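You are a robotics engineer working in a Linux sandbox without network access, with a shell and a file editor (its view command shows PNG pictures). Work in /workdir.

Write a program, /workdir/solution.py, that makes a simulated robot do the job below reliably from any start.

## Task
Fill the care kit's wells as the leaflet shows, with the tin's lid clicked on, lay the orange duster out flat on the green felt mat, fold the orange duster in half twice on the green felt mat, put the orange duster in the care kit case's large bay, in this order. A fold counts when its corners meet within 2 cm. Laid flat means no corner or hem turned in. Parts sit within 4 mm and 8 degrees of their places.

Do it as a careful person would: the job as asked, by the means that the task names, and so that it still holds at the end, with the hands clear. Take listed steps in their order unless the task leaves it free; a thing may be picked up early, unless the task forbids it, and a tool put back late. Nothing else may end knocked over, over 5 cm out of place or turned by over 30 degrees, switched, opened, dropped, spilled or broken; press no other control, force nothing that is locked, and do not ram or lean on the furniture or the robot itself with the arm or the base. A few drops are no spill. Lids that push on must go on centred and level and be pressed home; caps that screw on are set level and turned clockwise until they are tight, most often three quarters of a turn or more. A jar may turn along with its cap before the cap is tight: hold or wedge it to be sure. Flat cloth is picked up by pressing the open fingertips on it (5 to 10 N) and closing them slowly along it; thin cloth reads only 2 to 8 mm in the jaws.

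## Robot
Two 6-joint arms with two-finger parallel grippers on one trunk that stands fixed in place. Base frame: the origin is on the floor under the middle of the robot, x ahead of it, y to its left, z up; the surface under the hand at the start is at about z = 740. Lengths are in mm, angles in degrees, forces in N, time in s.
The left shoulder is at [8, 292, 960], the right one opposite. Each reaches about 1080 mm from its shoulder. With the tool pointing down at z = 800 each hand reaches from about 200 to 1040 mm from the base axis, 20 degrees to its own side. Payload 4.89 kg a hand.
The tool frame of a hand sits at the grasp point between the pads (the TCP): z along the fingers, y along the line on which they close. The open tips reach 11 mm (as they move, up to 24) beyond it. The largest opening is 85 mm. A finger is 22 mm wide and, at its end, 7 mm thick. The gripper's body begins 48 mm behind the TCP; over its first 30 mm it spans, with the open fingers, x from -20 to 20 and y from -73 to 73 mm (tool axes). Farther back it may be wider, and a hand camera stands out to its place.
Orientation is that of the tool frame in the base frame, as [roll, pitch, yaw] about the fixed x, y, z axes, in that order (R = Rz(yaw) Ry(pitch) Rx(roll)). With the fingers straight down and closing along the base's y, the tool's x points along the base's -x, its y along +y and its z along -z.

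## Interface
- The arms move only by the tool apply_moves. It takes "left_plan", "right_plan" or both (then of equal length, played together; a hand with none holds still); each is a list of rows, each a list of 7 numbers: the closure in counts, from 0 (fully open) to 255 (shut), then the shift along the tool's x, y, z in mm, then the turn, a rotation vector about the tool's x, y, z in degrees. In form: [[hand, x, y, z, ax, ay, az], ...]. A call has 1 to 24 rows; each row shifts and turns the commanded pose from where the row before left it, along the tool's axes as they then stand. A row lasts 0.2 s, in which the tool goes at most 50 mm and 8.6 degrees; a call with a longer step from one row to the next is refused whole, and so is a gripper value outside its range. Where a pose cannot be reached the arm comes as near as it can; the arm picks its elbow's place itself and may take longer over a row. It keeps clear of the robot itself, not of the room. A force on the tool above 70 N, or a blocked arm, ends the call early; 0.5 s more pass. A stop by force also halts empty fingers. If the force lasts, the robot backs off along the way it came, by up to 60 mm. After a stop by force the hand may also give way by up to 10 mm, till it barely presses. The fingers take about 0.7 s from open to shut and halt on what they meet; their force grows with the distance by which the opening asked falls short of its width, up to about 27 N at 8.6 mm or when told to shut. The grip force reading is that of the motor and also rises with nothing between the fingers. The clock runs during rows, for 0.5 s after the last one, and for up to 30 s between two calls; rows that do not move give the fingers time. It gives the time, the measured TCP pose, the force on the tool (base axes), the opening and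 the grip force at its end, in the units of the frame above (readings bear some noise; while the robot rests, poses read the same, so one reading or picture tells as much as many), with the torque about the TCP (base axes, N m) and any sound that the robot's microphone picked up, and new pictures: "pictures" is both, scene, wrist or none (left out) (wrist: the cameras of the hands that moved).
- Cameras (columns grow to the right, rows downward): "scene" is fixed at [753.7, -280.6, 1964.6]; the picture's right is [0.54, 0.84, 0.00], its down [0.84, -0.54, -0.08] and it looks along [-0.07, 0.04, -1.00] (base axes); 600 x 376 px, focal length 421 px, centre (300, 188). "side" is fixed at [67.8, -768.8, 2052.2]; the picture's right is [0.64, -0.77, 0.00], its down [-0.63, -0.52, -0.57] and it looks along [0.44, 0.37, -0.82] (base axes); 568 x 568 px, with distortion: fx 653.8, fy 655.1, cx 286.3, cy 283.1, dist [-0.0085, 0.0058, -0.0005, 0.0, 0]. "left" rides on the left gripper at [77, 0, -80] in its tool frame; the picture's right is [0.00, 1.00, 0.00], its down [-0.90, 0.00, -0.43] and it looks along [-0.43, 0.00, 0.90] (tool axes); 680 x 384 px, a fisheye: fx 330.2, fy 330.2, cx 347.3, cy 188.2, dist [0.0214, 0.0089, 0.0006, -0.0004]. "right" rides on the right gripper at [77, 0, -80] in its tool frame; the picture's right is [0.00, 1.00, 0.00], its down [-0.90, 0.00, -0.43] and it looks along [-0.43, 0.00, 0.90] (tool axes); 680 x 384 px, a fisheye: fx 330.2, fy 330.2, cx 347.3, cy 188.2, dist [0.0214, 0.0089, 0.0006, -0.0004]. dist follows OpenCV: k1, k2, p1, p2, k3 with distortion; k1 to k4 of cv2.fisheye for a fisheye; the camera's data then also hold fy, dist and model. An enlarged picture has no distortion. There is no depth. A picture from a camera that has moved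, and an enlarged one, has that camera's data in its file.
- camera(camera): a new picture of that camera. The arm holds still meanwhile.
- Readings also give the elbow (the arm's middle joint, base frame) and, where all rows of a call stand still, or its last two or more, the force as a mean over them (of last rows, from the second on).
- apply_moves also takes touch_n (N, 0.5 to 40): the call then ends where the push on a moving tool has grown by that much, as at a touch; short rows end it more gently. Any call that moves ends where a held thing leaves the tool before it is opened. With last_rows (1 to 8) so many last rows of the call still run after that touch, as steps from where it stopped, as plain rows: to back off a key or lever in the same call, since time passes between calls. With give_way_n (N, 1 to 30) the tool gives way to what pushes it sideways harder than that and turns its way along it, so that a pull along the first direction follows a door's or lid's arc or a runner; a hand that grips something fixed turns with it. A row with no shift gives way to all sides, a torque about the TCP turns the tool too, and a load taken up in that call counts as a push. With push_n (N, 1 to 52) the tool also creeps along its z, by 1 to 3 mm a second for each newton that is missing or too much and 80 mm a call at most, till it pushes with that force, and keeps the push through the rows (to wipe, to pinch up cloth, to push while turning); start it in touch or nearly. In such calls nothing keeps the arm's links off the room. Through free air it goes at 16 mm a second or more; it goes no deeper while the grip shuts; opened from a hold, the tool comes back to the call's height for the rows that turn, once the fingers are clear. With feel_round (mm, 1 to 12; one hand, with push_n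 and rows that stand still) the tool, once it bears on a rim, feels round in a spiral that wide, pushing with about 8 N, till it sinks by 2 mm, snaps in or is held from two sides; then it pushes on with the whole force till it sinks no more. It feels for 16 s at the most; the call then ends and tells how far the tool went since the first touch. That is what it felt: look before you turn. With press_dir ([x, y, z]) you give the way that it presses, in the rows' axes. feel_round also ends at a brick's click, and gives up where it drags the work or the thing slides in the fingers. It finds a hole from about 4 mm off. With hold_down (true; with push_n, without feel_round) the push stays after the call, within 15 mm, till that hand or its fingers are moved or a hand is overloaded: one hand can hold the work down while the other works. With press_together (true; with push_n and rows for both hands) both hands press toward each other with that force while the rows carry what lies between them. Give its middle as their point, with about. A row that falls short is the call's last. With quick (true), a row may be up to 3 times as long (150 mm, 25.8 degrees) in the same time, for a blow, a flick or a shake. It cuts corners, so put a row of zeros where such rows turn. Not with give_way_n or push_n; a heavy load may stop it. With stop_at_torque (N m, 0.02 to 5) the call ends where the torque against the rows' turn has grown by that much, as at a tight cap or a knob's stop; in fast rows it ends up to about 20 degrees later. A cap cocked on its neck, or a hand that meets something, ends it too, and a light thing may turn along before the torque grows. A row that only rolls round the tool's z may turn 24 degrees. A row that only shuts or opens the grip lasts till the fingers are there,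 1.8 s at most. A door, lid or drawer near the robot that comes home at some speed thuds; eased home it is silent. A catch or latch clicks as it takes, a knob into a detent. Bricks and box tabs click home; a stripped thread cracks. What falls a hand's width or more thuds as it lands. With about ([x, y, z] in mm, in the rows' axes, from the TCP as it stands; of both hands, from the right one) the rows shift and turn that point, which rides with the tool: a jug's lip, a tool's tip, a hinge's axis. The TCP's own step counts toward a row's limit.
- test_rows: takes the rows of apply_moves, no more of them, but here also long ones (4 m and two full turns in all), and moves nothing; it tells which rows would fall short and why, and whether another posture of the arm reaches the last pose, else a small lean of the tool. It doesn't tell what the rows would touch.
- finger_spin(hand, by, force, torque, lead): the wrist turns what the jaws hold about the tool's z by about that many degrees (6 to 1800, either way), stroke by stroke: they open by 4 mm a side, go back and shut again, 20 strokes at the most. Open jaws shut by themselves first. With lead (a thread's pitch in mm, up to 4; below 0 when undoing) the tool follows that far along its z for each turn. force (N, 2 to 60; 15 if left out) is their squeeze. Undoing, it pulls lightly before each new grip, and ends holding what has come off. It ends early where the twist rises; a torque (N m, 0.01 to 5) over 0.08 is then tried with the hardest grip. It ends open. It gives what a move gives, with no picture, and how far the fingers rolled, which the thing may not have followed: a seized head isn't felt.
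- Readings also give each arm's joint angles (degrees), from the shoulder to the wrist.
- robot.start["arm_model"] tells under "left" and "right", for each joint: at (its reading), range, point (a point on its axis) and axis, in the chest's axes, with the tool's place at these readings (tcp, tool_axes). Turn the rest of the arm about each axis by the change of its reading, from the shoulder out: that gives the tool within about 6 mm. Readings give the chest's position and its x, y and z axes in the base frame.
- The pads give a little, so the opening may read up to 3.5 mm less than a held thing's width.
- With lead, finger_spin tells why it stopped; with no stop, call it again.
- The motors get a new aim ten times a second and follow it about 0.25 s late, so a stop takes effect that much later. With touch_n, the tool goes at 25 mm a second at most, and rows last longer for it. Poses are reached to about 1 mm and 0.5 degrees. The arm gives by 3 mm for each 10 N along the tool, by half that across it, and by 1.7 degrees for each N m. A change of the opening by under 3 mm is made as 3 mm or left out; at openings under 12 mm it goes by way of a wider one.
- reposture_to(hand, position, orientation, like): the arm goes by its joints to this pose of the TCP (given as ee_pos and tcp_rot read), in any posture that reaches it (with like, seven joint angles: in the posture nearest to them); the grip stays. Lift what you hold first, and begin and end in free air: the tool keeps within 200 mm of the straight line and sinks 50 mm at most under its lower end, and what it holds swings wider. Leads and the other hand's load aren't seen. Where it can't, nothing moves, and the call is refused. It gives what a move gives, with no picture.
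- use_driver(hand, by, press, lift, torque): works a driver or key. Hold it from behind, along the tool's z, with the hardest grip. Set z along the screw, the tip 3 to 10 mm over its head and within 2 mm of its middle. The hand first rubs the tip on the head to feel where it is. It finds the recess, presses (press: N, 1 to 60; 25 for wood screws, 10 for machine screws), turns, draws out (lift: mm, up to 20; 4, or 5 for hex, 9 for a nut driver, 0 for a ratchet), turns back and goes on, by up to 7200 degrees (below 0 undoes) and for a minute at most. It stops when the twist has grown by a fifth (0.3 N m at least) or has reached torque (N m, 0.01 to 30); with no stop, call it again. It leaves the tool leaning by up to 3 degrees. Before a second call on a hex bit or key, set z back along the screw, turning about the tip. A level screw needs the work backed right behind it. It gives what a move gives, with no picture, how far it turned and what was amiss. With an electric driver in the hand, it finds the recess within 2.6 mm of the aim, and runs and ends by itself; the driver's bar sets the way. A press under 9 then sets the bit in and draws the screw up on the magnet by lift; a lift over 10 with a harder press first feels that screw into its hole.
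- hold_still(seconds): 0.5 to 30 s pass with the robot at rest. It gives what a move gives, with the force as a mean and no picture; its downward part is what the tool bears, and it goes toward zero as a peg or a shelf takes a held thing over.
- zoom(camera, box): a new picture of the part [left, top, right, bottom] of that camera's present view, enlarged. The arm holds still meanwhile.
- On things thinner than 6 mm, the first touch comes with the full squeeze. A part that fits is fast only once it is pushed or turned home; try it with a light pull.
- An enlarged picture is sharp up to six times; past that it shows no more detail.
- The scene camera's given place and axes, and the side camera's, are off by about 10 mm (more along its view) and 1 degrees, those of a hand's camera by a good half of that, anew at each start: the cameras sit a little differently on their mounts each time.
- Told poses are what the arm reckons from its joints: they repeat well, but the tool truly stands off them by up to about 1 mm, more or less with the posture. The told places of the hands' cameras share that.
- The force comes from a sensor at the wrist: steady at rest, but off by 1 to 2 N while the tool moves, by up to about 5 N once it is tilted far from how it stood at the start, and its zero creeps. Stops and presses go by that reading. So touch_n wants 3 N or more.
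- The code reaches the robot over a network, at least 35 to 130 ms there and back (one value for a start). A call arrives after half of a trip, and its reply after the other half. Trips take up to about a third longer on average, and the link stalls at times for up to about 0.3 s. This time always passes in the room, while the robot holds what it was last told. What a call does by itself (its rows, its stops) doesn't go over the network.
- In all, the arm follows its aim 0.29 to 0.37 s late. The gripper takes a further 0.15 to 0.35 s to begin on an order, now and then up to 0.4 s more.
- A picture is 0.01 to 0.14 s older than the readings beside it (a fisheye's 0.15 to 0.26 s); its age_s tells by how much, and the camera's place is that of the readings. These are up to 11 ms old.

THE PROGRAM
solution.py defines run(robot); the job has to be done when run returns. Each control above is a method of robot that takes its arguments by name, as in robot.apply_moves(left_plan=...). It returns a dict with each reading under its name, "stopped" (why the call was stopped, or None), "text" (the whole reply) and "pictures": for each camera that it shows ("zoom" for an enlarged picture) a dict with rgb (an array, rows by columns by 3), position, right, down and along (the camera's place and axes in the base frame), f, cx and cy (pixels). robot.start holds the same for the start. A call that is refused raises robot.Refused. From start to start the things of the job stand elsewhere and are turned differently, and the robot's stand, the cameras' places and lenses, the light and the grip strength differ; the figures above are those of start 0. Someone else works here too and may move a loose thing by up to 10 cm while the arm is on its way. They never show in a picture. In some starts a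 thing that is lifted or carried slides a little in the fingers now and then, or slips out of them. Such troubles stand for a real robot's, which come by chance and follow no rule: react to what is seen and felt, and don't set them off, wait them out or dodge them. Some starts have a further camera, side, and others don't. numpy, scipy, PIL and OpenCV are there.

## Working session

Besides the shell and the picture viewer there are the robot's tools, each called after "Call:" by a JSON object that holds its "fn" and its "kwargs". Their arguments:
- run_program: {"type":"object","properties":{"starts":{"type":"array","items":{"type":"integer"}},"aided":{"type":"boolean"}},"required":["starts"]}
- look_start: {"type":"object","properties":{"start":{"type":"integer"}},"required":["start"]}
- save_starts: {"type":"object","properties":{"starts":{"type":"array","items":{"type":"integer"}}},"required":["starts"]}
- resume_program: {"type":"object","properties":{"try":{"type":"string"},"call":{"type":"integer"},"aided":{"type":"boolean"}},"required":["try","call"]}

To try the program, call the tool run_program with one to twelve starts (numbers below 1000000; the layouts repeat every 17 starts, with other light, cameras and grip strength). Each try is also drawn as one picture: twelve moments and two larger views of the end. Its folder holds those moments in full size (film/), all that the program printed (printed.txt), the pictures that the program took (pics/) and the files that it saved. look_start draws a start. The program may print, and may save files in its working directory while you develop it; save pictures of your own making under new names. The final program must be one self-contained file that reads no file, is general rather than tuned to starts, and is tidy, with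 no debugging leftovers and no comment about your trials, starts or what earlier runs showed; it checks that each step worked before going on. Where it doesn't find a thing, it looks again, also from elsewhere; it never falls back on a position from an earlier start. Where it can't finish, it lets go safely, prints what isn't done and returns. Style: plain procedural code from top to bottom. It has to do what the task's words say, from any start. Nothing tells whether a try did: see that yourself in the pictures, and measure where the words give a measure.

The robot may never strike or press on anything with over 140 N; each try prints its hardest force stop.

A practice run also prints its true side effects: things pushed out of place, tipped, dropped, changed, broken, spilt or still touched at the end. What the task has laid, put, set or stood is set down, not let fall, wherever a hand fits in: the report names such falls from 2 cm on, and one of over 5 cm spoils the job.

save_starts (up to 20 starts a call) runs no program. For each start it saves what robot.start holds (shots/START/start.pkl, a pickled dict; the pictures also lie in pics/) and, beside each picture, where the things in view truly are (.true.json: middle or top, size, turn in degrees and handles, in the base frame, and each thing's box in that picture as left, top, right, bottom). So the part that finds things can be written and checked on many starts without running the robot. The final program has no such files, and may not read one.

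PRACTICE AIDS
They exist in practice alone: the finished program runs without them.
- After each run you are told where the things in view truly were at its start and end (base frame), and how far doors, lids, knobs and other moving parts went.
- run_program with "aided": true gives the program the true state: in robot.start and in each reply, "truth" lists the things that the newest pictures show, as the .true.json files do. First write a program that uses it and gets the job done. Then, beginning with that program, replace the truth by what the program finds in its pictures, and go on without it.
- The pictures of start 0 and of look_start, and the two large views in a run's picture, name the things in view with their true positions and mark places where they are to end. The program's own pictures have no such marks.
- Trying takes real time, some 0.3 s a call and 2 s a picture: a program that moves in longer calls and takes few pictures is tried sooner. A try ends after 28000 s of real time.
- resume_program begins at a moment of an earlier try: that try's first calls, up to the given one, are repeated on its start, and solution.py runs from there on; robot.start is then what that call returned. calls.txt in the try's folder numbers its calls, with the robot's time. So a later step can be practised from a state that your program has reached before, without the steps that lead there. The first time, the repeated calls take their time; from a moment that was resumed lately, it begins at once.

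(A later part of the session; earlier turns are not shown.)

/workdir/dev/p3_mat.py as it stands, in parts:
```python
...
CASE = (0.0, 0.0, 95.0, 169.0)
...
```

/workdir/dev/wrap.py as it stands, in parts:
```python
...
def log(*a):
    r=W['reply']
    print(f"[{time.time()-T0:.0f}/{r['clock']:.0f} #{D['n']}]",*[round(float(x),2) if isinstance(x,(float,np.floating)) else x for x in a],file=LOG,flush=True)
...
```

Call:
{"fn": "run_program", "kwargs": {"starts": [72,81,85,86,87,90,92,93,94,96,97,100], "aided": true}}

```text
start 72: the program ran to its end; ended at 1546 s after 735 calls; force stops 3, the hardest at 70 N; side effects: none; picture: runs/067_start72/film.png
truly, at the start (base frame, mm): care kit case middle [861.0, -544.0, 754.0], turned -34.0 degrees; beeswax tin middle [845.0, 374.0, 755.0], turned 59.0 degrees; buffing brush middle [828.0, 99.0, 755.0], turned 3.0 degrees; leather oil bottle middle [765.0, 154.0, 778.0], turned 20.0 degrees; leather dye bottle middle [876.0, 154.0, 774.0], turned 122.0 degrees; wool dauber middle [672.0, 220.0, 766.0], turned 26.0 degrees; edge slicker middle [881.0, 244.0, 754.0], turned 7.0 degrees; suede eraser middle [745.0, 81.0, 757.0], turned -107.0 degrees; beeswax tin lid middle [759.0, 12.0, 746.0], turned -176.0 degrees; orange duster middle [750.0, -48.0, 762.0], its own corners [[671.0, -22.0, 752.0], [739.0, -65.0, 743.0], [728.0, -96.0, 743.0], [782.0, 31.0, 749.0]], 21% lying open; green felt mat top [870.0, -180.0, 742.0], turned -90.0 degrees; care kit case's large bay top [905.0, -479.0, 748.0], turned -34.0 degrees
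truly, at the end (base frame, mm): care kit case middle [860.0, -544.0, 754.0], turned -34.0 degrees; beeswax tin middle [748.0, -617.0, 761.0], turned -26.0 degrees; buffing brush middle [817.0, -674.0, 762.0], turned -34.0 degrees; leather oil bottle middle [775.0, -553.0, 785.0], turned -47.0 degrees; leather dye bottle middle [821.0, -566.0, 781.0], turned 52.0 degrees; wool dauber middle [892.0, -614.0, 773.0], turned -45.0 degrees; edge slicker middle [840.0, -635.0, 761.0], turned -34.0 degrees; suede eraser middle [856.0, -590.0, 764.0], turned -34.0 degrees; beeswax tin lid middle [748.0, -617.0, 774.0], turned 103.0 degrees; orange duster middle [770.0, -194.0, 758.0], its own corners [[811.0, -173.0, 745.0], [768.0, -183.0, 744.0], [851.0, -315.0, 743.0], [679.0, -203.0, 743.0]], 27% lying open; green felt mat top [870.0, -180.0, 742.0], turned -90.0 degrees; care kit case's large bay top [904.0, -479.0, 748.0], turned -34.0 degrees
Stopped: wall time. Not in place: duster.

start 81: the program ran to its end; ended at 1387 s after 715 calls; force stops 0; side effects: none; picture: runs/067_start81/film.png
truly, at the start (base frame, mm): care kit case middle [842.0, -383.0, 754.0], turned 20.0 degrees; beeswax tin middle [728.0, 278.0, 755.0], turned 151.0 degrees; buffing brush middle [857.0, 396.0, 755.0], turned 149.0 degrees; leather oil bottle middle [690.0, 203.0, 778.0], turned -13.0 degrees; leather dye bottle middle [815.0, 241.0, 774.0], turned 90.0 degrees; wool dauber middle [790.0, 185.0, 766.0], turned -78.0 degrees; edge slicker middle [907.0, 493.0, 754.0], turned -60.0 degrees; suede eraser middle [814.0, 291.0, 757.0], turned 92.0 degrees; beeswax tin lid middle [898.0, 227.0, 744.0], turned 34.0 degrees; orange duster middle [783.0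, 46.0, 762.0], its own corners [[700.0, 33.0, 757.0], [771.0, 42.0, 743.0], [772.0, -19.0, 752.0], [765.0, 151.0, 743.0]], 27% lying open; green felt mat top [870.0, -30.0, 742.0], turned -90.0 degrees; care kit case's large bay top [815.0, -310.0, 748.0], turned 20.0 degrees; kit leaflet middle [1059.0, 390.0, 873.0], turned -90.0 degrees
truly, at the end (base frame, mm): care kit case middle [842.0, -383.0, 754.0], turned 20.0 degrees; beeswax tin middle [838.0, -517.0, 761.0], turned 120.0 degrees; buffing brush middle [924.0, -494.0, 762.0], turned -159.0 degrees; leather oil bottle middle [800.0, -457.0, 785.0], turned -28.0 degrees; leather dye bottle middle [838.0, -429.0, 781.0], turned 79.0 degrees; wool dauber middle [917.0, -396.0, 773.0], turned 173.0 degrees; edge slicker middle [905.0, -453.0, 761.0], turned 20.0 degrees; suede eraser middle [879.0, -412.0, 764.0], turned 20.0 degrees; beeswax tin lid middle [838.0, -517.0, 774.0], turned 15.0 degrees; orange duster middle [861.0, -13.0, 750.0], its own corners [[934.0, 105.0, 747.0], [764.0, 113.0, 748.0], [762.0, -158.0, 743.0], [912.0, -86.0, 743.0]], 59% lying open; green felt mat top [870.0, -30.0, 742.0], turned -90.0 degrees; care kit case's large bay top [815.0, -310.0, 748.0], turned 20.0 degrees; kit leaflet middle [1059.0, 390.0, 873.0], turned -90.0 degrees
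The duster hasn't come out well; it is laid out anew.
Stopped: wall time. Not in place: duster.

start 85: the program ran to its end; ended at 1386 s after 713 calls; force stops 0; side effects: none; picture: runs/067_start85/film.png
truly, at the start (base frame, mm): care kit case middle [669.0, -566.0, 753.0], turned -158.0 degrees; beeswax tin middle [591.0, 77.0, 755.0], turned -142.0 degrees; buffing brush middle [717.0, 266.0, 755.0], turned 78.0 degrees; leather oil bottle middle [770.0, 163.0, 778.0], turned 174.0 degrees; leather dye bottle middle [726.0, 36.0, 774.0], turned 170.0 degrees; wool dauber middle [523.0, 41.0, 766.0], turned -99.0 degrees; edge slicker middle [587.0, 217.0, 754.0], turned 8.0 degrees; suede eraser middle [699.0, 135.0, 757.0], turned -40.0 degrees; beeswax tin lid middle [600.0, 360.0, 744.0], turned -20.0 degrees; orange duster middle [583.0, -67.0, 758.0], its own corners [[502.0, 25.0, 749.0], [565.0, -71.0, 744.0], [556.0, -124.0, 743.0], [638.0, 13.0, 742.0]], 27% lying open; green felt mat top [720.0, -180.0, 742.0], turned -90.0 degrees; care kit case's large bay top [698.0, -638.0, 746.0], turned -158.0 degrees
truly, at the end (base frame, mm): care kit case middle [669.0, -566.0, 753.0], turned -158.0 degrees; beeswax tin middle [673.0, -431.0, 761.0], turned -151.0 degrees; buffing brush middle [585.0, -456.0, 761.0], turned 21.0 degrees; leather oil bottle middle [707.0, -491.0, 784.0], turned 151.0 degrees; leather dye bottle middle [671.0, -521.0, 780.0], turned 167.0 degrees; wool dauber middle [593.0, -553.0, 772.0], turned -113.0 degrees; edge slicker middle [605.0, -497.0, 760.0], turned 22.0 degrees; suede eraser middle [633.0, -536.0, 763.0], turned -159.0 degrees; beeswax tin lid middle [673.0, -431.0, 774.0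], turned -56.0 degrees; orange duster middle [722.0, -146.0, 757.0], its own corners [[696.0, -180.0, 744.0], [651.0, -162.0, 743.0], [667.0, -156.0, 763.0], [661.0, -173.0, 747.0]], 23% lying open; green felt mat top [720.0, -180.0, 742.0], turned -90.0 degrees; care kit case's large bay top [698.0, -638.0, 746.0], turned -158.0 degrees; kit leaflet middle [909.0, 240.0, 873.0], turned -90.0 degrees
The duster hasn't come out well; it is laid out anew.
The duster hasn't come out well; it is laid out anew.
Stopped: wall time. Not in place: duster.

start 86: the program ran to its end; ended at 1307 s after 684 calls; force stops 0; side effects: none; picture: runs/067_start86/film.png
truly, at the start (base frame, mm): care kit case middle [504.0, -375.0, 753.0], turned -80.0 degrees; beeswax tin middle [352.0, 307.0, 755.0], turned 73.0 degrees; buffing brush middle [552.0, 398.0, 755.0], turned 89.0 degrees; leather oil bottle middle [423.0, 470.0, 778.0], turned 130.0 degrees; leather dye bottle middle [456.0, 396.0, 774.0], turned 175.0 degrees; wool dauber middle [551.0, 510.0, 766.0], turned 27.0 degrees; edge slicker middle [428.0, 300.0, 754.0], turned -105.0 degrees; suede eraser middle [517.0, 286.0, 757.0], turned -114.0 degrees; beeswax tin lid middle [389.0, 397.0, 744.0], turned -103.0 degrees; orange duster middle [450.0, 80.0, 762.0], its own corners [[369.0, 92.0, 751.0], [445.0, 73.0, 742.0], [427.0, 10.0, 743.0], [480.0, 162.0, 743.0]], 22% lying open; green felt mat top [520.0, 20.0, 742.0], turned -90.0 degrees; care kit case's large bay top [581.0, -361.0, 746.0], turned -80.0 degrees; kit leaflet middle [709.0, 440.0, 873.0], turned -90.0 degrees
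truly, at the end (base frame, mm): care kit case middle [504.0, -375.0, 753.0], turned -80.0 degrees; beeswax tin middle [373.0, -344.0, 761.0], turned -65.0 degrees; buffing brush middle [380.0, -435.0, 761.0], turned -80.0 degrees; leather oil bottle middle [439.0, -320.0, 784.0], turned -54.0 degrees; leather dye bottle middle [461.0, -362.0, 780.0], turned 2.0 degrees; wool dauber middle [477.0, -446.0, 772.0], turned -144.0 degrees; edge slicker middle [425.0, -424.0, 760.0], turned 100.0 degrees; suede eraser middle [469.0, -405.0, 763.0], turned -79.0 degrees; beeswax tin lid middle [373.0, -344.0, 774.0], turned 142.0 degrees; orange duster middle [527.0, 114.0, 746.0], its own corners [[592.0, 184.0, 744.0], [590.0, 173.0, 756.0], [585.0, 186.0, 758.0], [592.0, 175.0, 744.0]], 26% lying open; green felt mat top [520.0, 20.0, 742.0], turned -90.0 degrees; care kit case's large bay top [581.0, -361.0, 746.0], turned -80.0 degrees; kit leaflet middle [709.0, 440.0, 873.0], turned -90.0 degrees
The duster hasn't come out well; it is laid out anew.
Stopped: wall time. Not in place: duster.

start 87: the program ran to its end; ended at 1307 s after 639 calls; force stops 0; side effects: none; picture: runs/067_start87/film.png
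truly, at the start (base frame, mm): care kit case middle [733.0, -458.0, 753.0], turned 100.0 degrees; beeswax tin middle [724.0, 96.0, 755.0], turned -99.0 degrees; buffing brush middle [666.0, 419.0, 755.0], turned -101.0 degrees; leather oil bottle middle [575.0, 79.0, 778.0], turned 20.0 degrees; leather dye bottle middle [731.0, 216.0, 774.0], turned 112.0 degrees; wool dauber middle [668.0, 167.0, 766.0], turned -107.0 degrees; edge slicker middle [546.0, 371.0, 754.0], turned 119.0 degrees; suede eraser middle [636.0, 263.0, 757.0], turned 163.0 degrees; beeswax tin lid middle [580.0, 184.0, 744.0], turned -143.0 degrees; orange duster middle [633.0, 24.0, 759.0], its own corners [[569.0, 42.0, 743.0], [619.0, 11.0, 744.0], [628.0, -45.0, 748.0], [617.0, 138.0, 741.0]], 27% lying open; green felt mat top [720.0, -130.0, 742.0], turned -90.0 degrees; care kit case's large bay top [656.0, -472.0, 746.0], turned 100.0 degrees; kit leaflet middle [907.0, 290.0, 873.0], turned -92.0 degrees
truly, at the end (base frame, mm): care kit case middle [733.0, -458.0, 753.0], turned 100.0 degrees; beeswax tin middle [865.0, -488.0, 761.0], turned 153.0 degrees; buffing brush middle [857.0, -397.0, 761.0], turned 100.0 degrees; leather oil bottle middle [798.0, -511.0, 784.0], turned -93.0 degrees; leather dye bottle middle [777.0, -470.0, 780.0], turned -15.0 degrees; wool dauber middle [760.0, -387.0, 772.0], turned 139.0 degrees; edge slicker middle [812.0, -408.0, 760.0], turned 100.0 degrees; suede eraser middle [769.0, -428.0, 763.0], turned 100.0 degrees; beeswax tin lid middle [865.0, -488.0, 774.0], turned 98.0 degrees; orange duster middle [636.0, -40.0, 746.0], its own corners [[703.0, 25.0, 749.0], [694.0, 23.0, 751.0], [700.0, 22.0, 754.0], [704.0, 25.0, 743.0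]], 27% lying open; green felt mat top [720.0, -130.0, 742.0], turned -90.0 degrees; care kit case's large bay top [656.0, -472.0, 746.0], turned 100.0 degrees; kit leaflet middle [907.0, 290.0, 873.0], turned -92.0 degrees
The duster hasn't come out well; it is laid out anew.
The duster hasn't come out well; it is laid out anew.
Stopped: wall time. Not in place: duster.

start 90: the program ran to its end; ended at 1390 s after 700 calls; force stops 0; side effects: none; picture: runs/067_start90/film.png
truly, at the start (base frame, mm): care kit case middle [744.0, -432.0, 754.0], turned 19.0 degrees; beeswax tin middle [772.0, 137.0, 755.0], turned 94.0 degrees; buffing brush middle [687.0, 210.0, 755.0], turned 113.0 degrees; leather oil bottle middle [591.0, 199.0, 778.0], turned -74.0 degrees; leather dye bottle middle [591.0, 264.0, 774.0], turned 108.0 degrees; wool dauber middle [571.0, 109.0, 766.0], turned -55.0 degrees; edge slicker middle [732.0, 395.0, 754.0], turned -39.0 degrees; suede eraser middle [651.0, 390.0, 757.0], turned -154.0 degrees; beeswax tin lid middle [675.0, 306.0, 744.0], turned 31.0 degrees; orange duster middle [658.0, 90.0, 761.0], its own corners [[591.0, 152.0, 751.0], [649.0, 93.0, 743.0], [612.0, 54.0, 764.0], [707.0, 175.0, 741.0]], 25% lying open; green felt mat top [770.0, -80.0, 742.0], turned -90.0 degrees; care kit case's large bay top [718.0, -359.0, 748.0], turned 19.0 degrees
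truly, at the end (base frame, mm): care kit case middle [744.0, -432.0, 754.0], turned 19.0 degrees; beeswax tin middle [737.0, -568.0, 761.0], turned 83.0 degrees; buffing brush middle [824.0, -545.0, 762.0], turned 19.0 degrees; leather oil bottle middle [700.0, -505.0, 785.0], turned -95.0 degrees; leather dye bottle middle [739.0, -477.0, 781.0], turned 75.0 degrees; wool dauber middle [818.0, -448.0, 773.0], turned -71.0 degrees; edge slicker middle [805.0, -503.0, 761.0], turned 20.0 degrees; suede eraser middle [779.0, -462.0, 764.0], turned -161.0 degrees; beeswax tin lid middle [737.0, -568.0, 774.0], turned 33.0 degrees; orange duster middle [714.0, -361.0, 753.0], its own corners [[740.0, -271.0, 757.0], [752.0, -292.0, 758.0], [770.0, -282.0, 748.0], [765.0, -283.0, 749.0]], 26% lying open; green felt mat top [770.0, -80.0, 742.0], turned -90.0 degrees; care kit case's large bay top [718.0, -359.0, 748.0], turned 19.0 degrees; kit leaflet middle [949.0, 343.0, 873.0], turned -89.0 degrees
The duster hasn't come out well; it is laid out anew.
Stopped: wall time. Not in place: duster.

start 92: the program ran to its end; ended at 1393 s after 735 calls; force stops 0; side effects: none; picture: runs/067_start92/film.png
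truly, at the start (base frame, mm): care kit case middle [874.0, -458.0, 753.0], turned -56.0 degrees; beeswax tin middle [855.0, 333.0, 755.0], turned -39.0 degrees; buffing brush middle [642.0, 442.0, 755.0], turned 74.0 degrees; leather oil bottle middle [829.0, 223.0, 778.0], turned 40.0 degrees; leather dye bottle middle [736.0, 230.0, 774.0], turned 35.0 degrees; wool dauber middle [752.0, 136.0, 766.0], turned 29.0 degrees; edge slicker middle [735.0, 422.0, 754.0], turned -33.0 degrees; suede eraser middle [686.0, 308.0, 757.0], turned -82.0 degrees; beeswax tin lid middle [842.0, 144.0, 744.0], turned 59.0 degrees; orange duster middle [746.0, 66.0, 762.0], its own corners [[712.0, 165.0, 746.0], [741.0, 62.0, 742.0], [703.0, -3.0, 743.0], [739.0, 162.0, 789.0]], 25% lying open; green felt mat top [820.0, -80.0, 742.0], turned -90.0 degrees; care kit case's large bay top [938.0, -415.0, 746.0], turned -56.0 degrees
truly, at the end (base frame, mm): care kit case middle [873.0, -458.0, 753.0], turned -56.0 degrees; beeswax tin middle [742.0, -484.0, 761.0], turned -144.0 degrees; buffing brush middle [784.0, -562.0, 761.0], turned -56.0 degrees; leather oil bottle middle [792.0, -434.0, 784.0], turned -59.0 degrees; leather dye bottle middle [829.0, -464.0, 780.0], turned -64.0 degrees; wool dauber middle [877.0, -534.0, 772.0], turned -59.0 degrees; edge slicker middle [821.0, -534.0, 760.0], turned -56.0 degrees; suede eraser middle [852.0, -500.0, 763.0], turned -57.0 degrees; beeswax tin lid middle [742.0, -484.0, 774.0], turned -102.0 degrees; orange duster middle [774.0, -72.0, 745.0], its own corners [[678.0, -133.0, 746.0], [924.0, -172.0, 747.0], [881.0, 79.0, 747.0], [614.0, 25.0, 749.0]], 87% lying open; green felt mat top [820.0, -80.0, 742.0], turned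 -90.0 degrees; care kit case's large bay top [938.0, -415.0, 746.0], turned -56.0 degrees
The duster hasn't come out well; it is laid out anew.
Stopped: wall time. Not in place: duster.

start 93: the program ran to its end; ended at 1452 s after 789 calls; force stops 0; side effects: none; picture: runs/067_start93/film.png
truly, at the start (base frame, mm): care kit case middle [728.0, -357.0, 754.0], turned -17.0 degrees; beeswax tin middle [785.0, 203.0, 755.0], turned 88.0 degrees; buffing brush middle [728.0, 379.0, 755.0], turned 113.0 degrees; leather oil bottle middle [776.0, 292.0, 778.0], turned -177.0 degrees; leather dye bottle middle [577.0, 213.0, 774.0], turned 108.0 degrees; wool dauber middle [576.0, 67.0, 767.0], turned 29.0 degrees; edge slicker middle [793.0, 446.0, 754.0], turned -98.0 degrees; suede eraser middle [645.0, 209.0, 757.0], turned 97.0 degrees; beeswax tin lid middle [647.0, 281.0, 744.0], turned 161.0 degrees; orange duster middle [645.0, 103.0, 759.0], its own corners [[546.0, 132.0, 745.0], [624.0, 95.0, 742.0], [653.0, 38.0, 753.0], [689.0, 216.0, 741.0]], 33% lying open; green felt mat top [770.0, -30.0, 742.0], turned -90.0 degrees; care kit case's large bay top [751.0, -282.0, 748.0], turned -17.0 degrees; kit leaflet middle [959.0, 390.0, 873.0], turned -90.0 degrees
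truly, at the end (base frame, mm): care kit case middle [727.0, -357.0, 754.0], turned -17.0 degrees; beeswax tin middle [641.0, -460.0, 761.0], turned 36.0 degrees; buffing brush middle [723.0, -495.0, 762.0], turned 163.0 degrees; leather oil bottle middle [649.0, -391.0, 785.0], turned 117.0 degrees; leather dye bottle middle [696.0, -390.0, 781.0], turned 49.0 degrees; wool dauber middle [778.0, -415.0, 773.0], turned -25.0 degrees; edge slicker middle [734.0, -451.0, 761.0], turned 163.0 degrees; suede eraser middle [736.0, -402.0, 764.0], turned 163.0 degrees; beeswax tin lid middle [641.0, -460.0, 774.0], turned 178.0 degrees; orange duster middle [737.0, -279.0, 753.0], its own corners [[816.0, -230.0, 755.0], [817.0, -238.0, 761.0], [816.0, -240.0, 765.0], [798.0, -246.0, 750.0]], 25% lying open; green felt mat top [770.0, -30.0, 742.0], turned -90.0 degrees; care kit case's large bay top [751.0, -282.0, 748.0], turned -17.0 degrees; kit leaflet middle [959.0, 390.0, 873.0], turned -90.0 degrees
The duster hasn't come out well; it is laid out anew.
Stopped: wall time. Not in place: duster.

start 94: the program ran to its end; ended at 1321 s after 688 calls; force stops 0; side effects: none; picture: runs/067_start94/film.png
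truly, at the start (base frame, mm): care kit case middle [757.0, -596.0, 753.0], turned -136.0 degrees; beeswax tin middle [572.0, -174.0, 756.0], turned -82.0 degrees; buffing brush middle [662.0, 173.0, 755.0], turned 81.0 degrees; leather oil bottle middle [737.0, 93.0, 778.0], turned -51.0 degrees; leather dye bottle middle [824.0, 54.0, 774.0], turned -14.0 degrees; wool dauber middle [607.0, 263.0, 766.0], turned 44.0 degrees; edge slicker middle [765.0, 205.0, 754.0], turned 86.0 degrees; beeswax tin lid middle [558.0, -42.0, 744.0], turned 123.0 degrees; orange duster middle [641.0, -1.0, 763.0], its own corners [[570.0, 26.0, 756.0], [635.0, -30.0, 745.0], [628.0, -104.0, 744.0], [667.0, 73.0, 741.0]], 21% lying open; green felt mat top [770.0, -180.0, 742.0], turned -90.0 degrees; care kit case's large bay top [811.0, -652.0, 746.0], turned -136.0 degrees
truly, at the end (base frame, mm): care kit case middle [756.0, -598.0, 753.0], turned -136.0 degrees; beeswax tin middle [708.0, -470.0, 761.0], turned -27.0 degrees; buffing brush middle [637.0, -528.0, 761.0], turned 44.0 degrees; leather oil bottle middle [764.0, -513.0, 784.0], turned -55.0 degrees; leather dye bottle middle [741.0, -555.0, 780.0], turned -1.0 degrees; wool dauber middle [680.0, -615.0, 772.0], turned 47.0 degrees; edge slicker middle [670.0, -560.0, 760.0], turned -136.0 degrees; suede eraser middle [711.0, -584.0, 763.0], turned 44.0 degrees; beeswax tin lid middle [708.0, -470.0, 774.0], turned 148.0 degrees; orange duster middle [755.0, -158.0, 757.0], its own corners [[841.0, -58.0, 743.0], [695.0, -37.0, 743.0], [688.0, -292.0, 757.0], [827.0, -225.0, 743.0]], 45% lying open; green felt mat top [770.0, -180.0, 742.0], turned -90.0 degrees; care kit case's large bay top [810.0, -654.0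, 746.0], turned -136.0 degrees; kit leaflet middle [959.0, 240.0, 873.0], turned -90.0 degrees
The duster hasn't come out well; it is laid out anew.
Stopped: wall time. Not in place: duster.

start 96: the program ran to its end; ended at 1377 s after 700 calls; force stops 0; side effects: none; picture: runs/067_start96/film.png
truly, at the start (base frame, mm): care kit case middle [707.0, -507.0, 753.0], turned -85.0 degrees; beeswax tin middle [556.0, 99.0, 755.0], turned -4.0 degrees; buffing brush middle [619.0, 196.0, 755.0], turned -81.0 degrees; leather oil bottle middle [728.0, 155.0, 778.0], turned -104.0 degrees; leather dye bottle middle [522.0, 201.0, 774.0], turned 90.0 degrees; wool dauber middle [688.0, 16.0, 767.0], turned 124.0 degrees; edge slicker middle [690.0, 242.0, 754.0], turned 73.0 degrees; suede eraser middle [690.0, 70.0, 757.0], turned 140.0 degrees; beeswax tin lid middle [558.0, 362.0, 744.0], turned -148.0 degrees; orange duster middle [612.0, -64.0, 760.0], its own corners [[536.0, -20.0, 764.0], [601.0, -67.0, 742.0], [569.0, -114.0, 743.0], [644.0, 24.0, 742.0]], 24% lying open; green felt mat top [670.0, -180.0, 742.0], turned -90.0 degrees; care kit case's large bay top [784.0, -500.0, 746.0], turned -85.0 degrees; kit leaflet middle [866.0, 235.0, 873.0], turned -90.0 degrees
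truly, at the end (base frame, mm): care kit case middle [707.0, -507.0, 753.0], turned -85.0 degrees; beeswax tin middle [578.0, -466.0, 761.0], turned -124.0 degrees; buffing brush middle [578.0, -557.0, 761.0], turned 95.0 degrees; leather oil bottle middle [646.0, -448.0, 784.0], turned 140.0 degrees; leather dye bottle middle [664.0, -491.0, 780.0], turned -38.0 degrees; wool dauber middle [673.0, -576.0, 772.0], turned 15.0 degrees; edge slicker middle [623.0, -550.0, 760.0], turned -85.0 degrees; suede eraser middle [668.0, -533.0, 763.0], turned 95.0 degrees; beeswax tin lid middle [578.0, -466.0, 774.0], turned -59.0 degrees; orange duster middle [661.0, -152.0, 748.0], its own corners [[715.0, -236.0, 754.0], [711.0, -59.0, 755.0], [550.0, -25.0, 743.0], [536.0, -273.0, 755.0]], 69% lying open; green felt mat top [670.0, -180.0, 742.0], turned -90.0 degrees; care kit case's large bay top [784.0, -500.0, 746.0], turned -85.0 degrees; kit leaflet middle [866.0, 235.0, 873.0], turned -90.0 degrees
The duster hasn't come out well; it is laid out anew.
The duster hasn't come out well; it is laid out anew.
Stopped: wall time. Not in place: duster.

start 97: the program ran to its end; ended at 1425 s after 760 calls; force stops 0; side effects: none; picture: runs/067_start97/film.png
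truly, at the start (base frame, mm): care kit case middle [838.0, -380.0, 753.0], turned -68.0 degrees; beeswax tin middle [577.0, 9.0, 757.0], turned -11.0 degrees; buffing brush middle [699.0, 390.0, 755.0], turned 135.0 degrees; leather oil bottle middle [755.0, 291.0, 778.0], turned 46.0 degrees; leather dye bottle middle [809.0, 371.0, 774.0], turned -128.0 degrees; wool dauber middle [671.0, 213.0, 766.0], turned 160.0 degrees; edge slicker middle [816.0, 461.0, 754.0], turned -84.0 degrees; suede eraser middle [620.0, 377.0, 757.0], turned -41.0 degrees; beeswax tin lid middle [596.0, 251.0, 744.0], turned -47.0 degrees; orange duster middle [604.0, 105.0, 751.0], its own corners [[500.0, 136.0, 709.0], [602.0, 100.0, 744.0], [687.0, -30.0, 743.0], [643.0, 208.0, 741.0]], 37% lying open; green felt mat top [770.0, -30.0, 742.0], turned -90.0 degrees; care kit case's large bay top [911.0, -351.0, 746.0], turned -68.0 degrees; kit leaflet middle [959.0, 390.0, 873.0], turned -90.0 degrees
truly, at the end (base frame, mm): care kit case middle [838.0, -379.0, 753.0], turned -69.0 degrees; beeswax tin middle [704.0, -375.0, 761.0], turned -120.0 degrees; buffing brush middle [727.0, -462.0, 761.0], turned 112.0 degrees; leather oil bottle middle [762.0, -339.0, 784.0], turned -77.0 degrees; leather dye bottle middle [792.0, -376.0, 780.0], turned 101.0 degrees; wool dauber middle [826.0, -454.0, 772.0], turned 52.0 degrees; edge slicker middle [769.0, -442.0, 760.0], turned 112.0 degrees; suede eraser middle [810.0, -414.0, 763.0], turned -68.0 degrees; beeswax tin lid middle [704.0, -375.0, 774.0], turned -143.0 degrees; orange duster middle [786.0, 14.0, 754.0], its own corners [[793.0, 32.0, 768.0], [810.0, 36.0, 765.0], [658.0, 51.0, 743.0], [695.0, 34.0, 759.0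]], 32% lying open; green felt mat top [770.0, -30.0, 742.0], turned -90.0 degrees; care kit case's large bay top [911.0, -351.0, 746.0], turned -69.0 degrees; kit leaflet middle [959.0, 390.0, 873.0], turned -90.0 degrees
The duster hasn't come out well; it is laid out anew.
Stopped: wall time. Not in place: duster.

start 100: the program ran to its end; ended at 1324 s after 692 calls; force stops 0; side effects: none; picture: runs/067_start100/film.png
truly, at the start (base frame, mm): care kit case middle [697.0, -498.0, 753.0], turned 117.0 degrees; beeswax tin middle [508.0, 172.0, 755.0], turned -174.0 degrees; buffing brush middle [660.0, 405.0, 755.0], turned 82.0 degrees; leather oil bottle middle [520.0, 404.0, 778.0], turned -174.0 degrees; leather dye bottle middle [614.0, 195.0, 774.0], turned 48.0 degrees; wool dauber middle [530.0, 262.0, 766.0], turned 85.0 degrees; edge slicker middle [603.0, 312.0, 754.0], turned 149.0 degrees; suede eraser middle [699.0, 251.0, 757.0], turned -108.0 degrees; beeswax tin lid middle [516.0, 339.0, 744.0], turned 100.0 degrees; orange duster middle [606.0, 31.0, 761.0], its own corners [[530.0, 92.0, 761.0], [591.0, 41.0, 745.0], [572.0, -38.0, 747.0], [675.0, 114.0, 745.0]], 29% lying open; green felt mat top [670.0, -80.0, 742.0], turned -90.0 degrees; care kit case's large bay top [628.0, -534.0, 746.0], turned 117.0 degrees; kit leaflet middle [859.0, 340.0, 873.0], turned -90.0 degrees
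truly, at the end (base frame, mm): care kit case middle [697.0, -498.0, 753.0], turned 117.0 degrees; beeswax tin middle [834.0, -487.0, 761.0], turned 81.0 degrees; buffing brush middle [799.0, -402.0, 761.0], turned -63.0 degrees; leather oil bottle middle [776.0, -529.0, 784.0], turned 52.0 degrees; leather dye bottle middle [742.0, -495.0, 780.0], turned -53.0 degrees; wool dauber middle [702.0, -421.0, 772.0], turned -18.0 degrees; edge slicker middle [758.0, -426.0, 760.0], turned 117.0 degrees; suede eraser middle [721.0, -459.0, 763.0], turned -63.0 degrees; beeswax tin lid middle [834.0, -487.0, 774.0], turned -76.0 degrees; orange duster middle [648.0, -41.0, 754.0], its own corners [[588.0, 75.0, 758.0], [727.0, 45.0, 743.0], [766.0, -115.0, 754.0], [576.0, -164.0, 744.0]], 50% lying open; green felt mat top [670.0, -80.0, 742.0], turned -90.0 degrees; care kit case's large bay top [628.0, -534.0, 746.0], turned 117.0 degrees; kit leaflet middle [859.0, 340.0, 873.0], turned -90.0 degrees
The duster hasn't come out well; it is laid out anew.
The duster hasn't come out well; it is laid out anew.
Stopped: wall time. Not in place: duster.
```

```bash
cd /workdir; cat > dev/gl.py <<'EOF'
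import sys,re
for d in sys.argv[1:]:
    L=open(d+'/log.txt').read().splitlines()
    print('==',d[-8:]); acts=[]; prev=''; last=''
    def flush():
        global acts
        if acts: print('     ',' '.join(acts)); acts=[]
    pend=False
    for l in L:
        m=re.match(r'\[(\d+)/(\d+) #(\d+)\] ?(.*)',l)
        if not m: print(l[:150]); continue
        t,c,n,x=m.groups(); x=x.strip()
        if x.startswith('view'):
            last=x
            if pend:
                flush(); print(f'  {c:>4} ',re.sub(r'\[\[.*\]\] open \S+ ','',x)[5:]); pend=False
            else: acts.append(x.split()[2])
        elif x.startswith('FOLD_FIRST'): flush(); print(f'  {c:>4} F1',re.sub(r'\[\[.*\]\] ','',last)[5:]); pend=True
        elif x.startswith('FOLD_SECOND'): pend=True
        elif x.startswith('CATCH'): acts.append(x.replace('gap','').replace('  ',' '))
        elif x.startswith('gathered'):
            if 'False' in x: acts.append('miss')
            elif pend or 'BAY' in prev: acts.append('g'+x.split()[-1])
        elif x.startswith('AT CASE'): flush(); print(f'  {c:>4} ',x if 'SPREAD' in x else x[:70])
        elif x.startswith('KIT DONE'): flush(); print(f'  {c:>4} KIT',t)
        elif x.startswith('LAY_BY_'): acts.append(x[7])
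        elif x.split()[0] in('SLIDE','SMOOTH_CORNER','REOPEN','TAKE_BACK','BRING_BACK','MOVE_DUSTER_ASIDE','RECOVER','LOST','stop','WALL') or 'failed' in x: acts.append(x[:40] if x.startswith('stop') else x[:18])
        if x.startswith('PUT_IN'): prev='BAY'
        elif x.startswith('CATCH'): prev=''
    flush()
EOF
python3 dev/gl.py runs/067* | cut -c1-330
```

```text
== start100
   469 KIT 767
      0.28 C 0.45 H 0.57 SLIDE 0.8 H 0.71 SLIDE 1.02
   615 F1 d6 1.02 [269.6 271.9 272.6 275.5] 5.39 | open 1.0 near [268. 274.]
      g1.9
   649  d7 0.52 [133.9 138.2 275.4 276.1] 4.41 | near [1. 4.]
      g2.5 CATCH 2 True 85.2 2.5
   694  d8 0.26 [135.1 136.3 139.8 143. ] 3.69 | [[-1, 7, 2], [-2, -1, 6], [0, -2, 1], [2, -3, 1]] SPREAD 10
      g9.6 g2.5 g9.9 CATCH 4 True 85.2 9.9
   791  AT CASE d9 [20.2  9.6] [9.2 7.8] 141.7 146.29 0.9 False | [[8, 10, 7], [-4, 0, 10], [-2, -10, 5], [-2, 2, 6]] SPREAD 22
      TAKE_BACK BRING_BACK 0.33 C 0.69 H 0.64 H 0.58 SLIDE 0.88 H 0.69 SLIDE 1.02 SLIDE 1.02
  1016 F1 d17 1.02 [267.4 273.2 275.2 276.4] 4.06 | open 0.99 near [270. 273.]
      g1.9
  1048  d18 0.52 [136.7 138.7 272.  273.8] 5.76 | near [1. 5.]
      g2.5 CATCH 2 True 85.2 2.5
  1090  d19 0.26 [134.6 136.9 140.4 140.4] 3.86 | [[1, 2, 1], [2, -4, 10], [-1, 1, 11], [-1, 1, 2]] SPREAD 6
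      g4.0 CATCH 4 True 85.2 4.0
  1136  AT CASE d20 [25.3 22.2] [2.9 5.2] 138.03 140.72 0.87 True | [[2, -14, 5], [-6, 6, 15], [3, 4, 18], [2, 4, 7]] SPREAD 22
      TAKE_BACK BRING_BACK 0.37 C 0.32 H 0.43 H 0.43 SLIDE 0.79 H WALL BRING_BACK
== _start72
      MOVE_DUSTER_ASIDE
   589 KIT 976
      0.23 C 0.39 H 0.64 H BRING_BACK 0.52 C 0.4 H miss 0.34 H stop stopped in row 5 (left hand): the h BRING_BACK stop stopped in row 4 (right hand): the  0.45 H stop stopped in row 5 (left hand): the h BRING_BACK 0.22 C stop stopped in row 11 (right hand): the BRING_BACK 0.35 H stop stopped in row 5 (right hand): the  BRING_BA
== _start81
      pick failed dauber
   547 KIT 832
      0.26 C 0.34 H 0.34 H 0.49 H 0.42 H 0.42 H 0.27 C 0.39 H 0.38 H 0.6 H 0.65 SLIDE 1.01 SLIDE 1.0 SMOOTH_CORNER 1.0 SLIDE 0.99 SMOOTH_CORNER 1.01
   976 F1 d16 1.01 [262.7 270.8 272.3 277.2] 7.53 | open 0.98 near [259. 276.]
      g2.0
  1010  d17 0.52 [136.1 136.4 274.5 278.4] 6.99 | near [ 5. 11.]
      g2.9 CATCH 2 True 85.1 2.9 stop stopped in row 3 (right hand): the 
  1054  d18 0.28 [141.  143.3 144.1 155.6] 19.98 | [[6, 10, 4], [10, -9, 3], [-8, 3, 1], [-8, -4, 1]] SPREAD 22
      0.28 C 0.28 C 0.28 C 0.37 H 0.41 H 0.5 H 0.7 H 0.67 SLIDE 1.0 SLIDE 0.99 H WALL BRING_BACK
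== _start85
      MOVE_DUSTER_ASIDE
   492 KIT 841
      0.22 C 0.24 C 0.4 H 0.58 H miss 0.54 H 0.56 SLIDE 0.75 H 0.67 SLIDE 1.0 SLIDE 1.0 SMOOTH_CORNER 0.99 SLIDE 0.99 SMOOTH_CORNER 0.99 SLIDE 0.99 H 0.71 SLIDE 1.01
   870 F1 d16 1.01 [266.4 271.7 274.6 275.2] 5.09 | open 0.99 near [271. 273.]
      g2.1
   912  d17 0.52 [135.8 137.4 274.8 277.8] 5.22 | near [4. 5.]
      g8.5 g2.8 CATCH 2 True 85.1 2.8
   974  d18 0.26 [133.1 137.  138.3 141.9] 4.28 | [[-3, 8, 4], [-1, 4, 10], [1, -4, 1], [4, -8, 2]] SPREAD 17
      g9.9 g6.0 CATCH 4 True 85.1 6.0
  1044  AT CASE d19 [27.3 14. ] [ 7.5 12.1] 138.64 138.86 0.91 True | [[-10, 11, 8], [4, -9, 17], [8, 0, 5], [-2, -1, 8]] SPREAD 24
      TAKE_BACK BRING_BACK 0.38 C 0.37 H 0.46 SLIDE 0.8 H 0.59 SLIDE 0.97 SLIDE 0.99
  1232 F1 d26 0.99 [265.2 265.6 268.2 275.1] 7.71 | open 0.98 near [268. 270. 271.]
      g2.1
  1266  d27 0.5 [133.1 133.6 269.5 276.9] 7.6 | near [2. 4.]
      g3.2 CATCH 2 True 85.1 3.2
  1308  d28 0.24 [ 99.3 133.  144.5 159.3] 7.67 | [[2, 8, 18], [-4, 16, 10], [-2, 2, 0], [3, -26, 1]] SPREAD 44
      0.24 C 0.25 C WALL BRING_BACK
== _start86
      pick failed tin stop stopped in row 19 (right hand): the LOST eraser RECOVER eraser
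   512 KIT 833
      0.22 C 0.26 C 0.42 H 0.56 SLIDE 0.75 H 0.71 SLIDE 1.02
   692 F1 d7 1.02 [268.1 272.6 274.5 276.3] 5.64 | open 1.0 near [271. 273. 274.]
      g1.9
   726  d8 0.51 [136.1 137.4 271.8 276.1] 5.91 | near [1. 7.]
      g3.2 CATCH 2 True 85.1 3.2
   767  d9 0.27 [135.7 138.7 140.6 144.6] 5.67 | [[-1, 0, 1], [0, 1, 2], [0, 1, 3], [0, -3, 6]] SPREAD 4
      g8.8 g3.2 g2.9 CATCH 4 False 85.1 61.6 0.24 C 0.33 H 0.33 H 0.36 H 0.29 C 0.23 C 0.34 H 0.48 SLIDE 0.48 H 0.5 SLIDE 0.93 H 0.71 SLIDE 1.01 SLIDE 1.01
  1236 F1 d23 1.01 [268.6 268.9 271.6 276.5] 6.22 | open 0.99 near [269. 273.]
      g1.6
  1270  d24 0.51 [132.5 137.7 271.8 281.7] 10.41 | near [ 9. 10.]
      g2.4 CATCH 2 True 85.1 2.4 WALL
== _start87
   454 KIT 742
      0.29 C 0.27 C 0.38 H 0.3 C 0.42 H 0.46 H 0.51 H 0.41 C 0.33 H 0.2 C 0.46 H 0.58 SLIDE 0.98 SLIDE 0.99 SMOOTH_CORNER 1.0 SMOOTH_CORNER 1.01
   944 F1 d16 1.01 [268.1 270.6 271.3 274.6] 7.15 | open 0.98 near [261. 266. 267.]
      g2.0
   992  d17 0.51 [132.9 135.2 275.5 281.4] 8.7 | near [ 5. 15.]
      g2.0 g2.0 g2.0 CATCH 2 False 84.7 58.5
  1067  d18 0.47 [136.7 137.5 235.9 277.8] 25.08 | near [ 3. 18.]
      REOPEN H 0.64 SLIDE 1.02 SLIDE 1.02
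  1137 F1 d21 1.02 [270.4 270.6 273.4 276. ] 7.24 | open 0.99 near [269. 271.]
      g2.0
  1175  d22 0.51 [126.5 137.3 276.9 288.6] 14.39 | near [10. 20.]
      REOPEN H 0.66 SLIDE 1.03
  1228 F1 d24 1.03 [271.  273.7 275.  277.4] 4.72 | open 1.0 near [270. 272.]
      g2.0
  1266  d25 0.51 [128.8 138.3 276.1 277.9] 5.34 | near [2. 8.]
      g2.4 CATCH 2 True 85.3 2.4 WALL
== _start90
      MOVE_DUSTER_ASIDE stop stopped in row 7 (right hand): the  LOST tin RECOVER tin stop stopped in row 9 (right hand): the  LOST brush RECOVER brush stop stopped in row 11 (right hand): the LOST dauber RECOVER dauber
   636 KIT 1060
      0.22 C 0.3 C 0.31 H 0.36 H 0.4 SLIDE 0.65 H 0.69 SLIDE 0.99
   874 F1 d8 0.99 [262.2 266.6 271.4 272.6] 7.18 | open 0.96 near [269. 270.]
      g2.1
   911  d9 0.51 [129.2 136.2 276.9 281. ] 7.3 | near [ 9. 11.]
      g2.4 CATCH 2 True 85.2 2.4
   954  d10 0.26 [132.6 136.  143.  143. ] 4.72 | [[-1, 10, 4], [1, 0, 9], [-4, 0, 1], [4, -10, 1]] SPREAD 22
      g8.1 g2.4 g2.4 CATCH 4 False 85.2 62.4 0.25 C 0.26 C 0.41 H 0.47 SLIDE 0.47 H 0.69 SLIDE 0.89 H 0.7 SLIDE 1.01
  1272 F1 d19 1.01 [263.2 272.  274.7 276.5] 6.75 | open 0.98 near [269. 273.]
      g2.1
  1305  d20 0.52 [134.9 136.5 275.4 279.3] 4.72 | near [5. 6.]
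      g2.7 CATCH 2 True 85.2 2.7
  1349  d21 0.26 [134.7 136.8 138.5 140.6] 4.86 | [[-3, 6, 9], [2, -4, 12], [2, 2, 1], [0, -4, 2]] SPREAD 12
      g4.5 CATCH 4 True 85.2 4.5 WALL
== _start92
      MOVE_DUSTER_ASIDE pick failed lid stop stopped in row 8 (right hand): it s
   642 KIT 1051
      0.23 C 0.37 H stop stopped in row 1 (left hand): the h 0.41 H 0.4 H BRING_BACK 0.61 H BRING_BACK 0.35 C 0.33 H 0.46 SLIDE 0.46 H 0.51 SLIDE 0.73 H 0.63 H 0.72 SLIDE 1.03 SLIDE 1.03
  1060 F1 d15 1.03 [271.6 273.  274.7 276.6] 6.31 | open 1.0 near [266. 271.]
      g1.5
  1094  d16 0.52 [136.7 138.9 277.2 277.6] 4.24 | near [ 3. 13.]
      g3.0 CATCH 2 True 85.1 3.0
  1136  d17 0.27 [136.2 137.1 141.5 145.6] 5.95 | [[6, 3, 2], [-7, -16, 5], [-3, 12, 3], [4, 2, 5]] SPREAD 28
      g4.8 CATCH 4 True 85.1 4.8
  1183  AT CASE d18 [8.4 8.2] [22.8 15.6] 136.59 144.1 0.79 False | [[10, -7, 5], [-28, -7, 10], [11, 18, 10], [8, -4, 10]] SPREAD 46
      TAKE_BACK BRING_BACK 0.35 C 0.35 H 0.23 C 0.35 H 0.58 SLIDE WALL
== _start93
      MOVE_DUSTER_ASIDE stop stopped in row 7 (left hand): the h LOST tin RECOVER tin stop stopped in row 8 (left hand): the h LOST tin RECOVER tin stop stopped in row 14 (right hand): the LOST lid RECOVER lid stop stopped in row 12 (right hand): the LOST slicker RECOVER slicker stop stopped in row 5 (right hand): the  LOST eras
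   732 KIT 1263
      0.26 C 0.31 H 0.32 C 0.39 H 0.41 SLIDE 0.97 H 0.65 SLIDE 1.02 SLIDE 1.02
   960 F1 d9 1.02 [266.5 274.  276.1 276.7] 9.58 | open 0.98 near [259. 268. 273.]
      g2.0
   992  d10 0.51 [132.8 137.1 274.3 278.6] 7.18 | near [ 2. 16.]
      g2.3 CATCH 2 True 85.2 2.3 stop stopped in row 3 (right hand): the 
  1037  d11 0.27 [137.4 141.7 142.2 144.9] 10.77 | [[-2, 10, 2], [-2, 4, 1], [0, -6, 7], [4, -8, 8]] SPREAD 18
      g4.0 CATCH 4 True 85.2 4.0
  1080  AT CASE d12 [ 3.  10.6] [30.6 16.2] 139.06 140.41 0.89 True | [[3, 8, 9], [2, 2, 7], [-4, -4, 13], [-2, -7, 14]] SPREAD 16
      TAKE_BACK BRING_BACK 0.29 C 0.34 H 0.54 SLIDE 0.78 H 0.68 H 0.69 SLIDE 1.02 SLIDE 1.03
  1314 F1 d20 1.03 [267.2 273.5 277.  277.2] 6.51 | open 0.99 near [266. 272.]
      g2.0
  1346  d21 0.52 [135.9 138.8 274.3 279.6] 7.16 | near [ 6. 13.]
      g4.4 CATCH 2 True 84.8 4.4
  1391  d22 0.26 [135.2 138.6 138.6 142. ] 4.52 | [[1, 10, 5], [5, 2, 11], [5, -2, 15], [-11, -10, 1]] SPREAD 22
      g11.6 g5.6 CATCH 4 True 84.8 5.6 WALL
== _start94
      MOVE_DUSTER_ASIDE pick failed eraser pick failed eraser
   558 KIT 1005
      0.24 C 0.15 C 0.32 H 0.43 H 0.58 SLIDE 0.91 H 0.64 SLIDE 1.0 SMOOTH_CORNER 1.0 SLIDE 1.0
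   813 F1 d10 1.0 [266.2 269.2 271.3 274.3] 6.14 | open 0.98 near [266. 272.]
      g2.0
   845  d11 0.51 [132.8 137.  272.7 280. ] 4.73 | near [5. 8.]
      g2.8 CATCH 2 True 85.2 2.8
   888  d12 0.26 [132.4 138.6 139.2 140.8] 8.29 | [[-6, 8, 10], [-3, -4, 7], [4, 2, 1], [5, -6, 5]] SPREAD 17
      g8.8 g6.0 CATCH 4 True 85.2 6.0
   967  AT CASE d13 [18.6  1.6] [12.3  7.5] 142.81 156.97 0.84 False | [[-24, 5, 10], [0, -7, 13], [14, 2, 6], [10, 0, 11]] SPREAD 37
      TAKE_BACK BRING_BACK 0.32 C 0.4 H 0.38 H 0.47 H 0.4 C 0.37 H 0.45 H 0.56 H 0.57 H WALL BRING_BACK
== _start96
      MOVE_DUSTER_ASIDE stop stopped in row 9 (left hand): the h LOST lid RECOVER lid
   594 KIT 1051
      0.24 C 0.49 H 0.58 SLIDE 0.8 H 0.69 SLIDE stop stopped in row 3 (right hand): the  1.02
   739 F1 d6 1.02 [267.7 274.  274.2 274.7] 5.26 | open 1.0 near [271. 274.]
      g2.0
   772  d7 0.51 [134.5 137.1 274.1 277. ] 4.82 | near [3. 7.]
      g5.2 CATCH 2 True 84.8 5.2
   815  d8 0.27 [136.8 139.1 141.4 141.9] 3.95 | [[-2, 11, 4], [2, -4, 7], [2, -9, 12], [-1, 3, 1]] SPREAD 20
      g5.6 CATCH 4 True 84.8 5.6
   859  AT CASE d9 [7.2 4.8] [21.1 17.6] 139.1 144.01 0.91 False | [[12, 6, 7], [-3, 3, 12], [-6, 5, 17], [-2, -13, 6]] SPREAD 24
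      TAKE_BACK BRING_BACK 0.34 C 0.49 H 0.49 SLIDE 0.68 H 0.7 SLIDE 1.02
  1043 F1 d15 1.02 [271.3 273.3 273.7 275.1] 5.92 | open 1.0 near [269. 272. 275.]
      g2.0
  1080  d16 0.51 [133.2 135.1 272.4 278.3] 6.71 | near [5. 6.]
      g2.4 CATCH 2 True 85.2 2.4 stop stopped in row 3 (right hand): the 
  1122  d17 0.25 [127.9 135.7 138.2 141.4] 5.36 | [[0, 3, 4], [1, -5, 13], [-4, 5, 12], [3, -2, 4]] SPREAD 11
      g3.6 CATCH 4 True 85.2 3.6
  1167  AT CASE d18 [-0.2  8.1] [28.5 18.1] 139.32 145.84 0.88 False | [[1, -7, 9], [-5, 4, 15], [5, 10, 16], [0, -8, 9]] SPREAD 19
      TAKE_BACK BRING_BACK 0.36 C 0.33 H 0.36 H 0.43 SLIDE 0.64 H WALL BRING_BACK
== _start97
      MOVE_DUSTER_ASIDE stop stopped in row 9 (right hand): the  LOST tin RECOVER tin stop stopped in row 8 (right hand): the  LOST dye RECOVER dye
   670 KIT 1068
      0.3 C 0.36 H 0.32 H 0.29 C 0.38 H 0.46 H 0.37 H 0.36 C 0.34 H 0.29 C 0.37 H 0.5 H 0.66 SLIDE 0.98 SLIDE 0.98 SMOOTH_CORNER 0.99 SMOOTH_CORNER 0.99 H 0.67 SLIDE 1.01
  1237 F1 d19 1.01 [265.1 272.3 272.8 274.5] 9.02 | open 0.97 near [260. 263. 268.]
      g2.1
  1269  d20 0.51 [134.  134.8 273.8 279. ] 5.41 | near [ 8. 13.]
      g2.3 CATCH 2 True 85.1 2.3
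  1310  d21 0.26 [125.6 137.9 141.7 148.5] 6.53 | [[-4, 12, 10], [2, -10, 14], [0, 0, 1], [2, -4, 6]] SPREAD 23
      0.26 C 0.31 H 0.21 C WALL BRING_BACK
```

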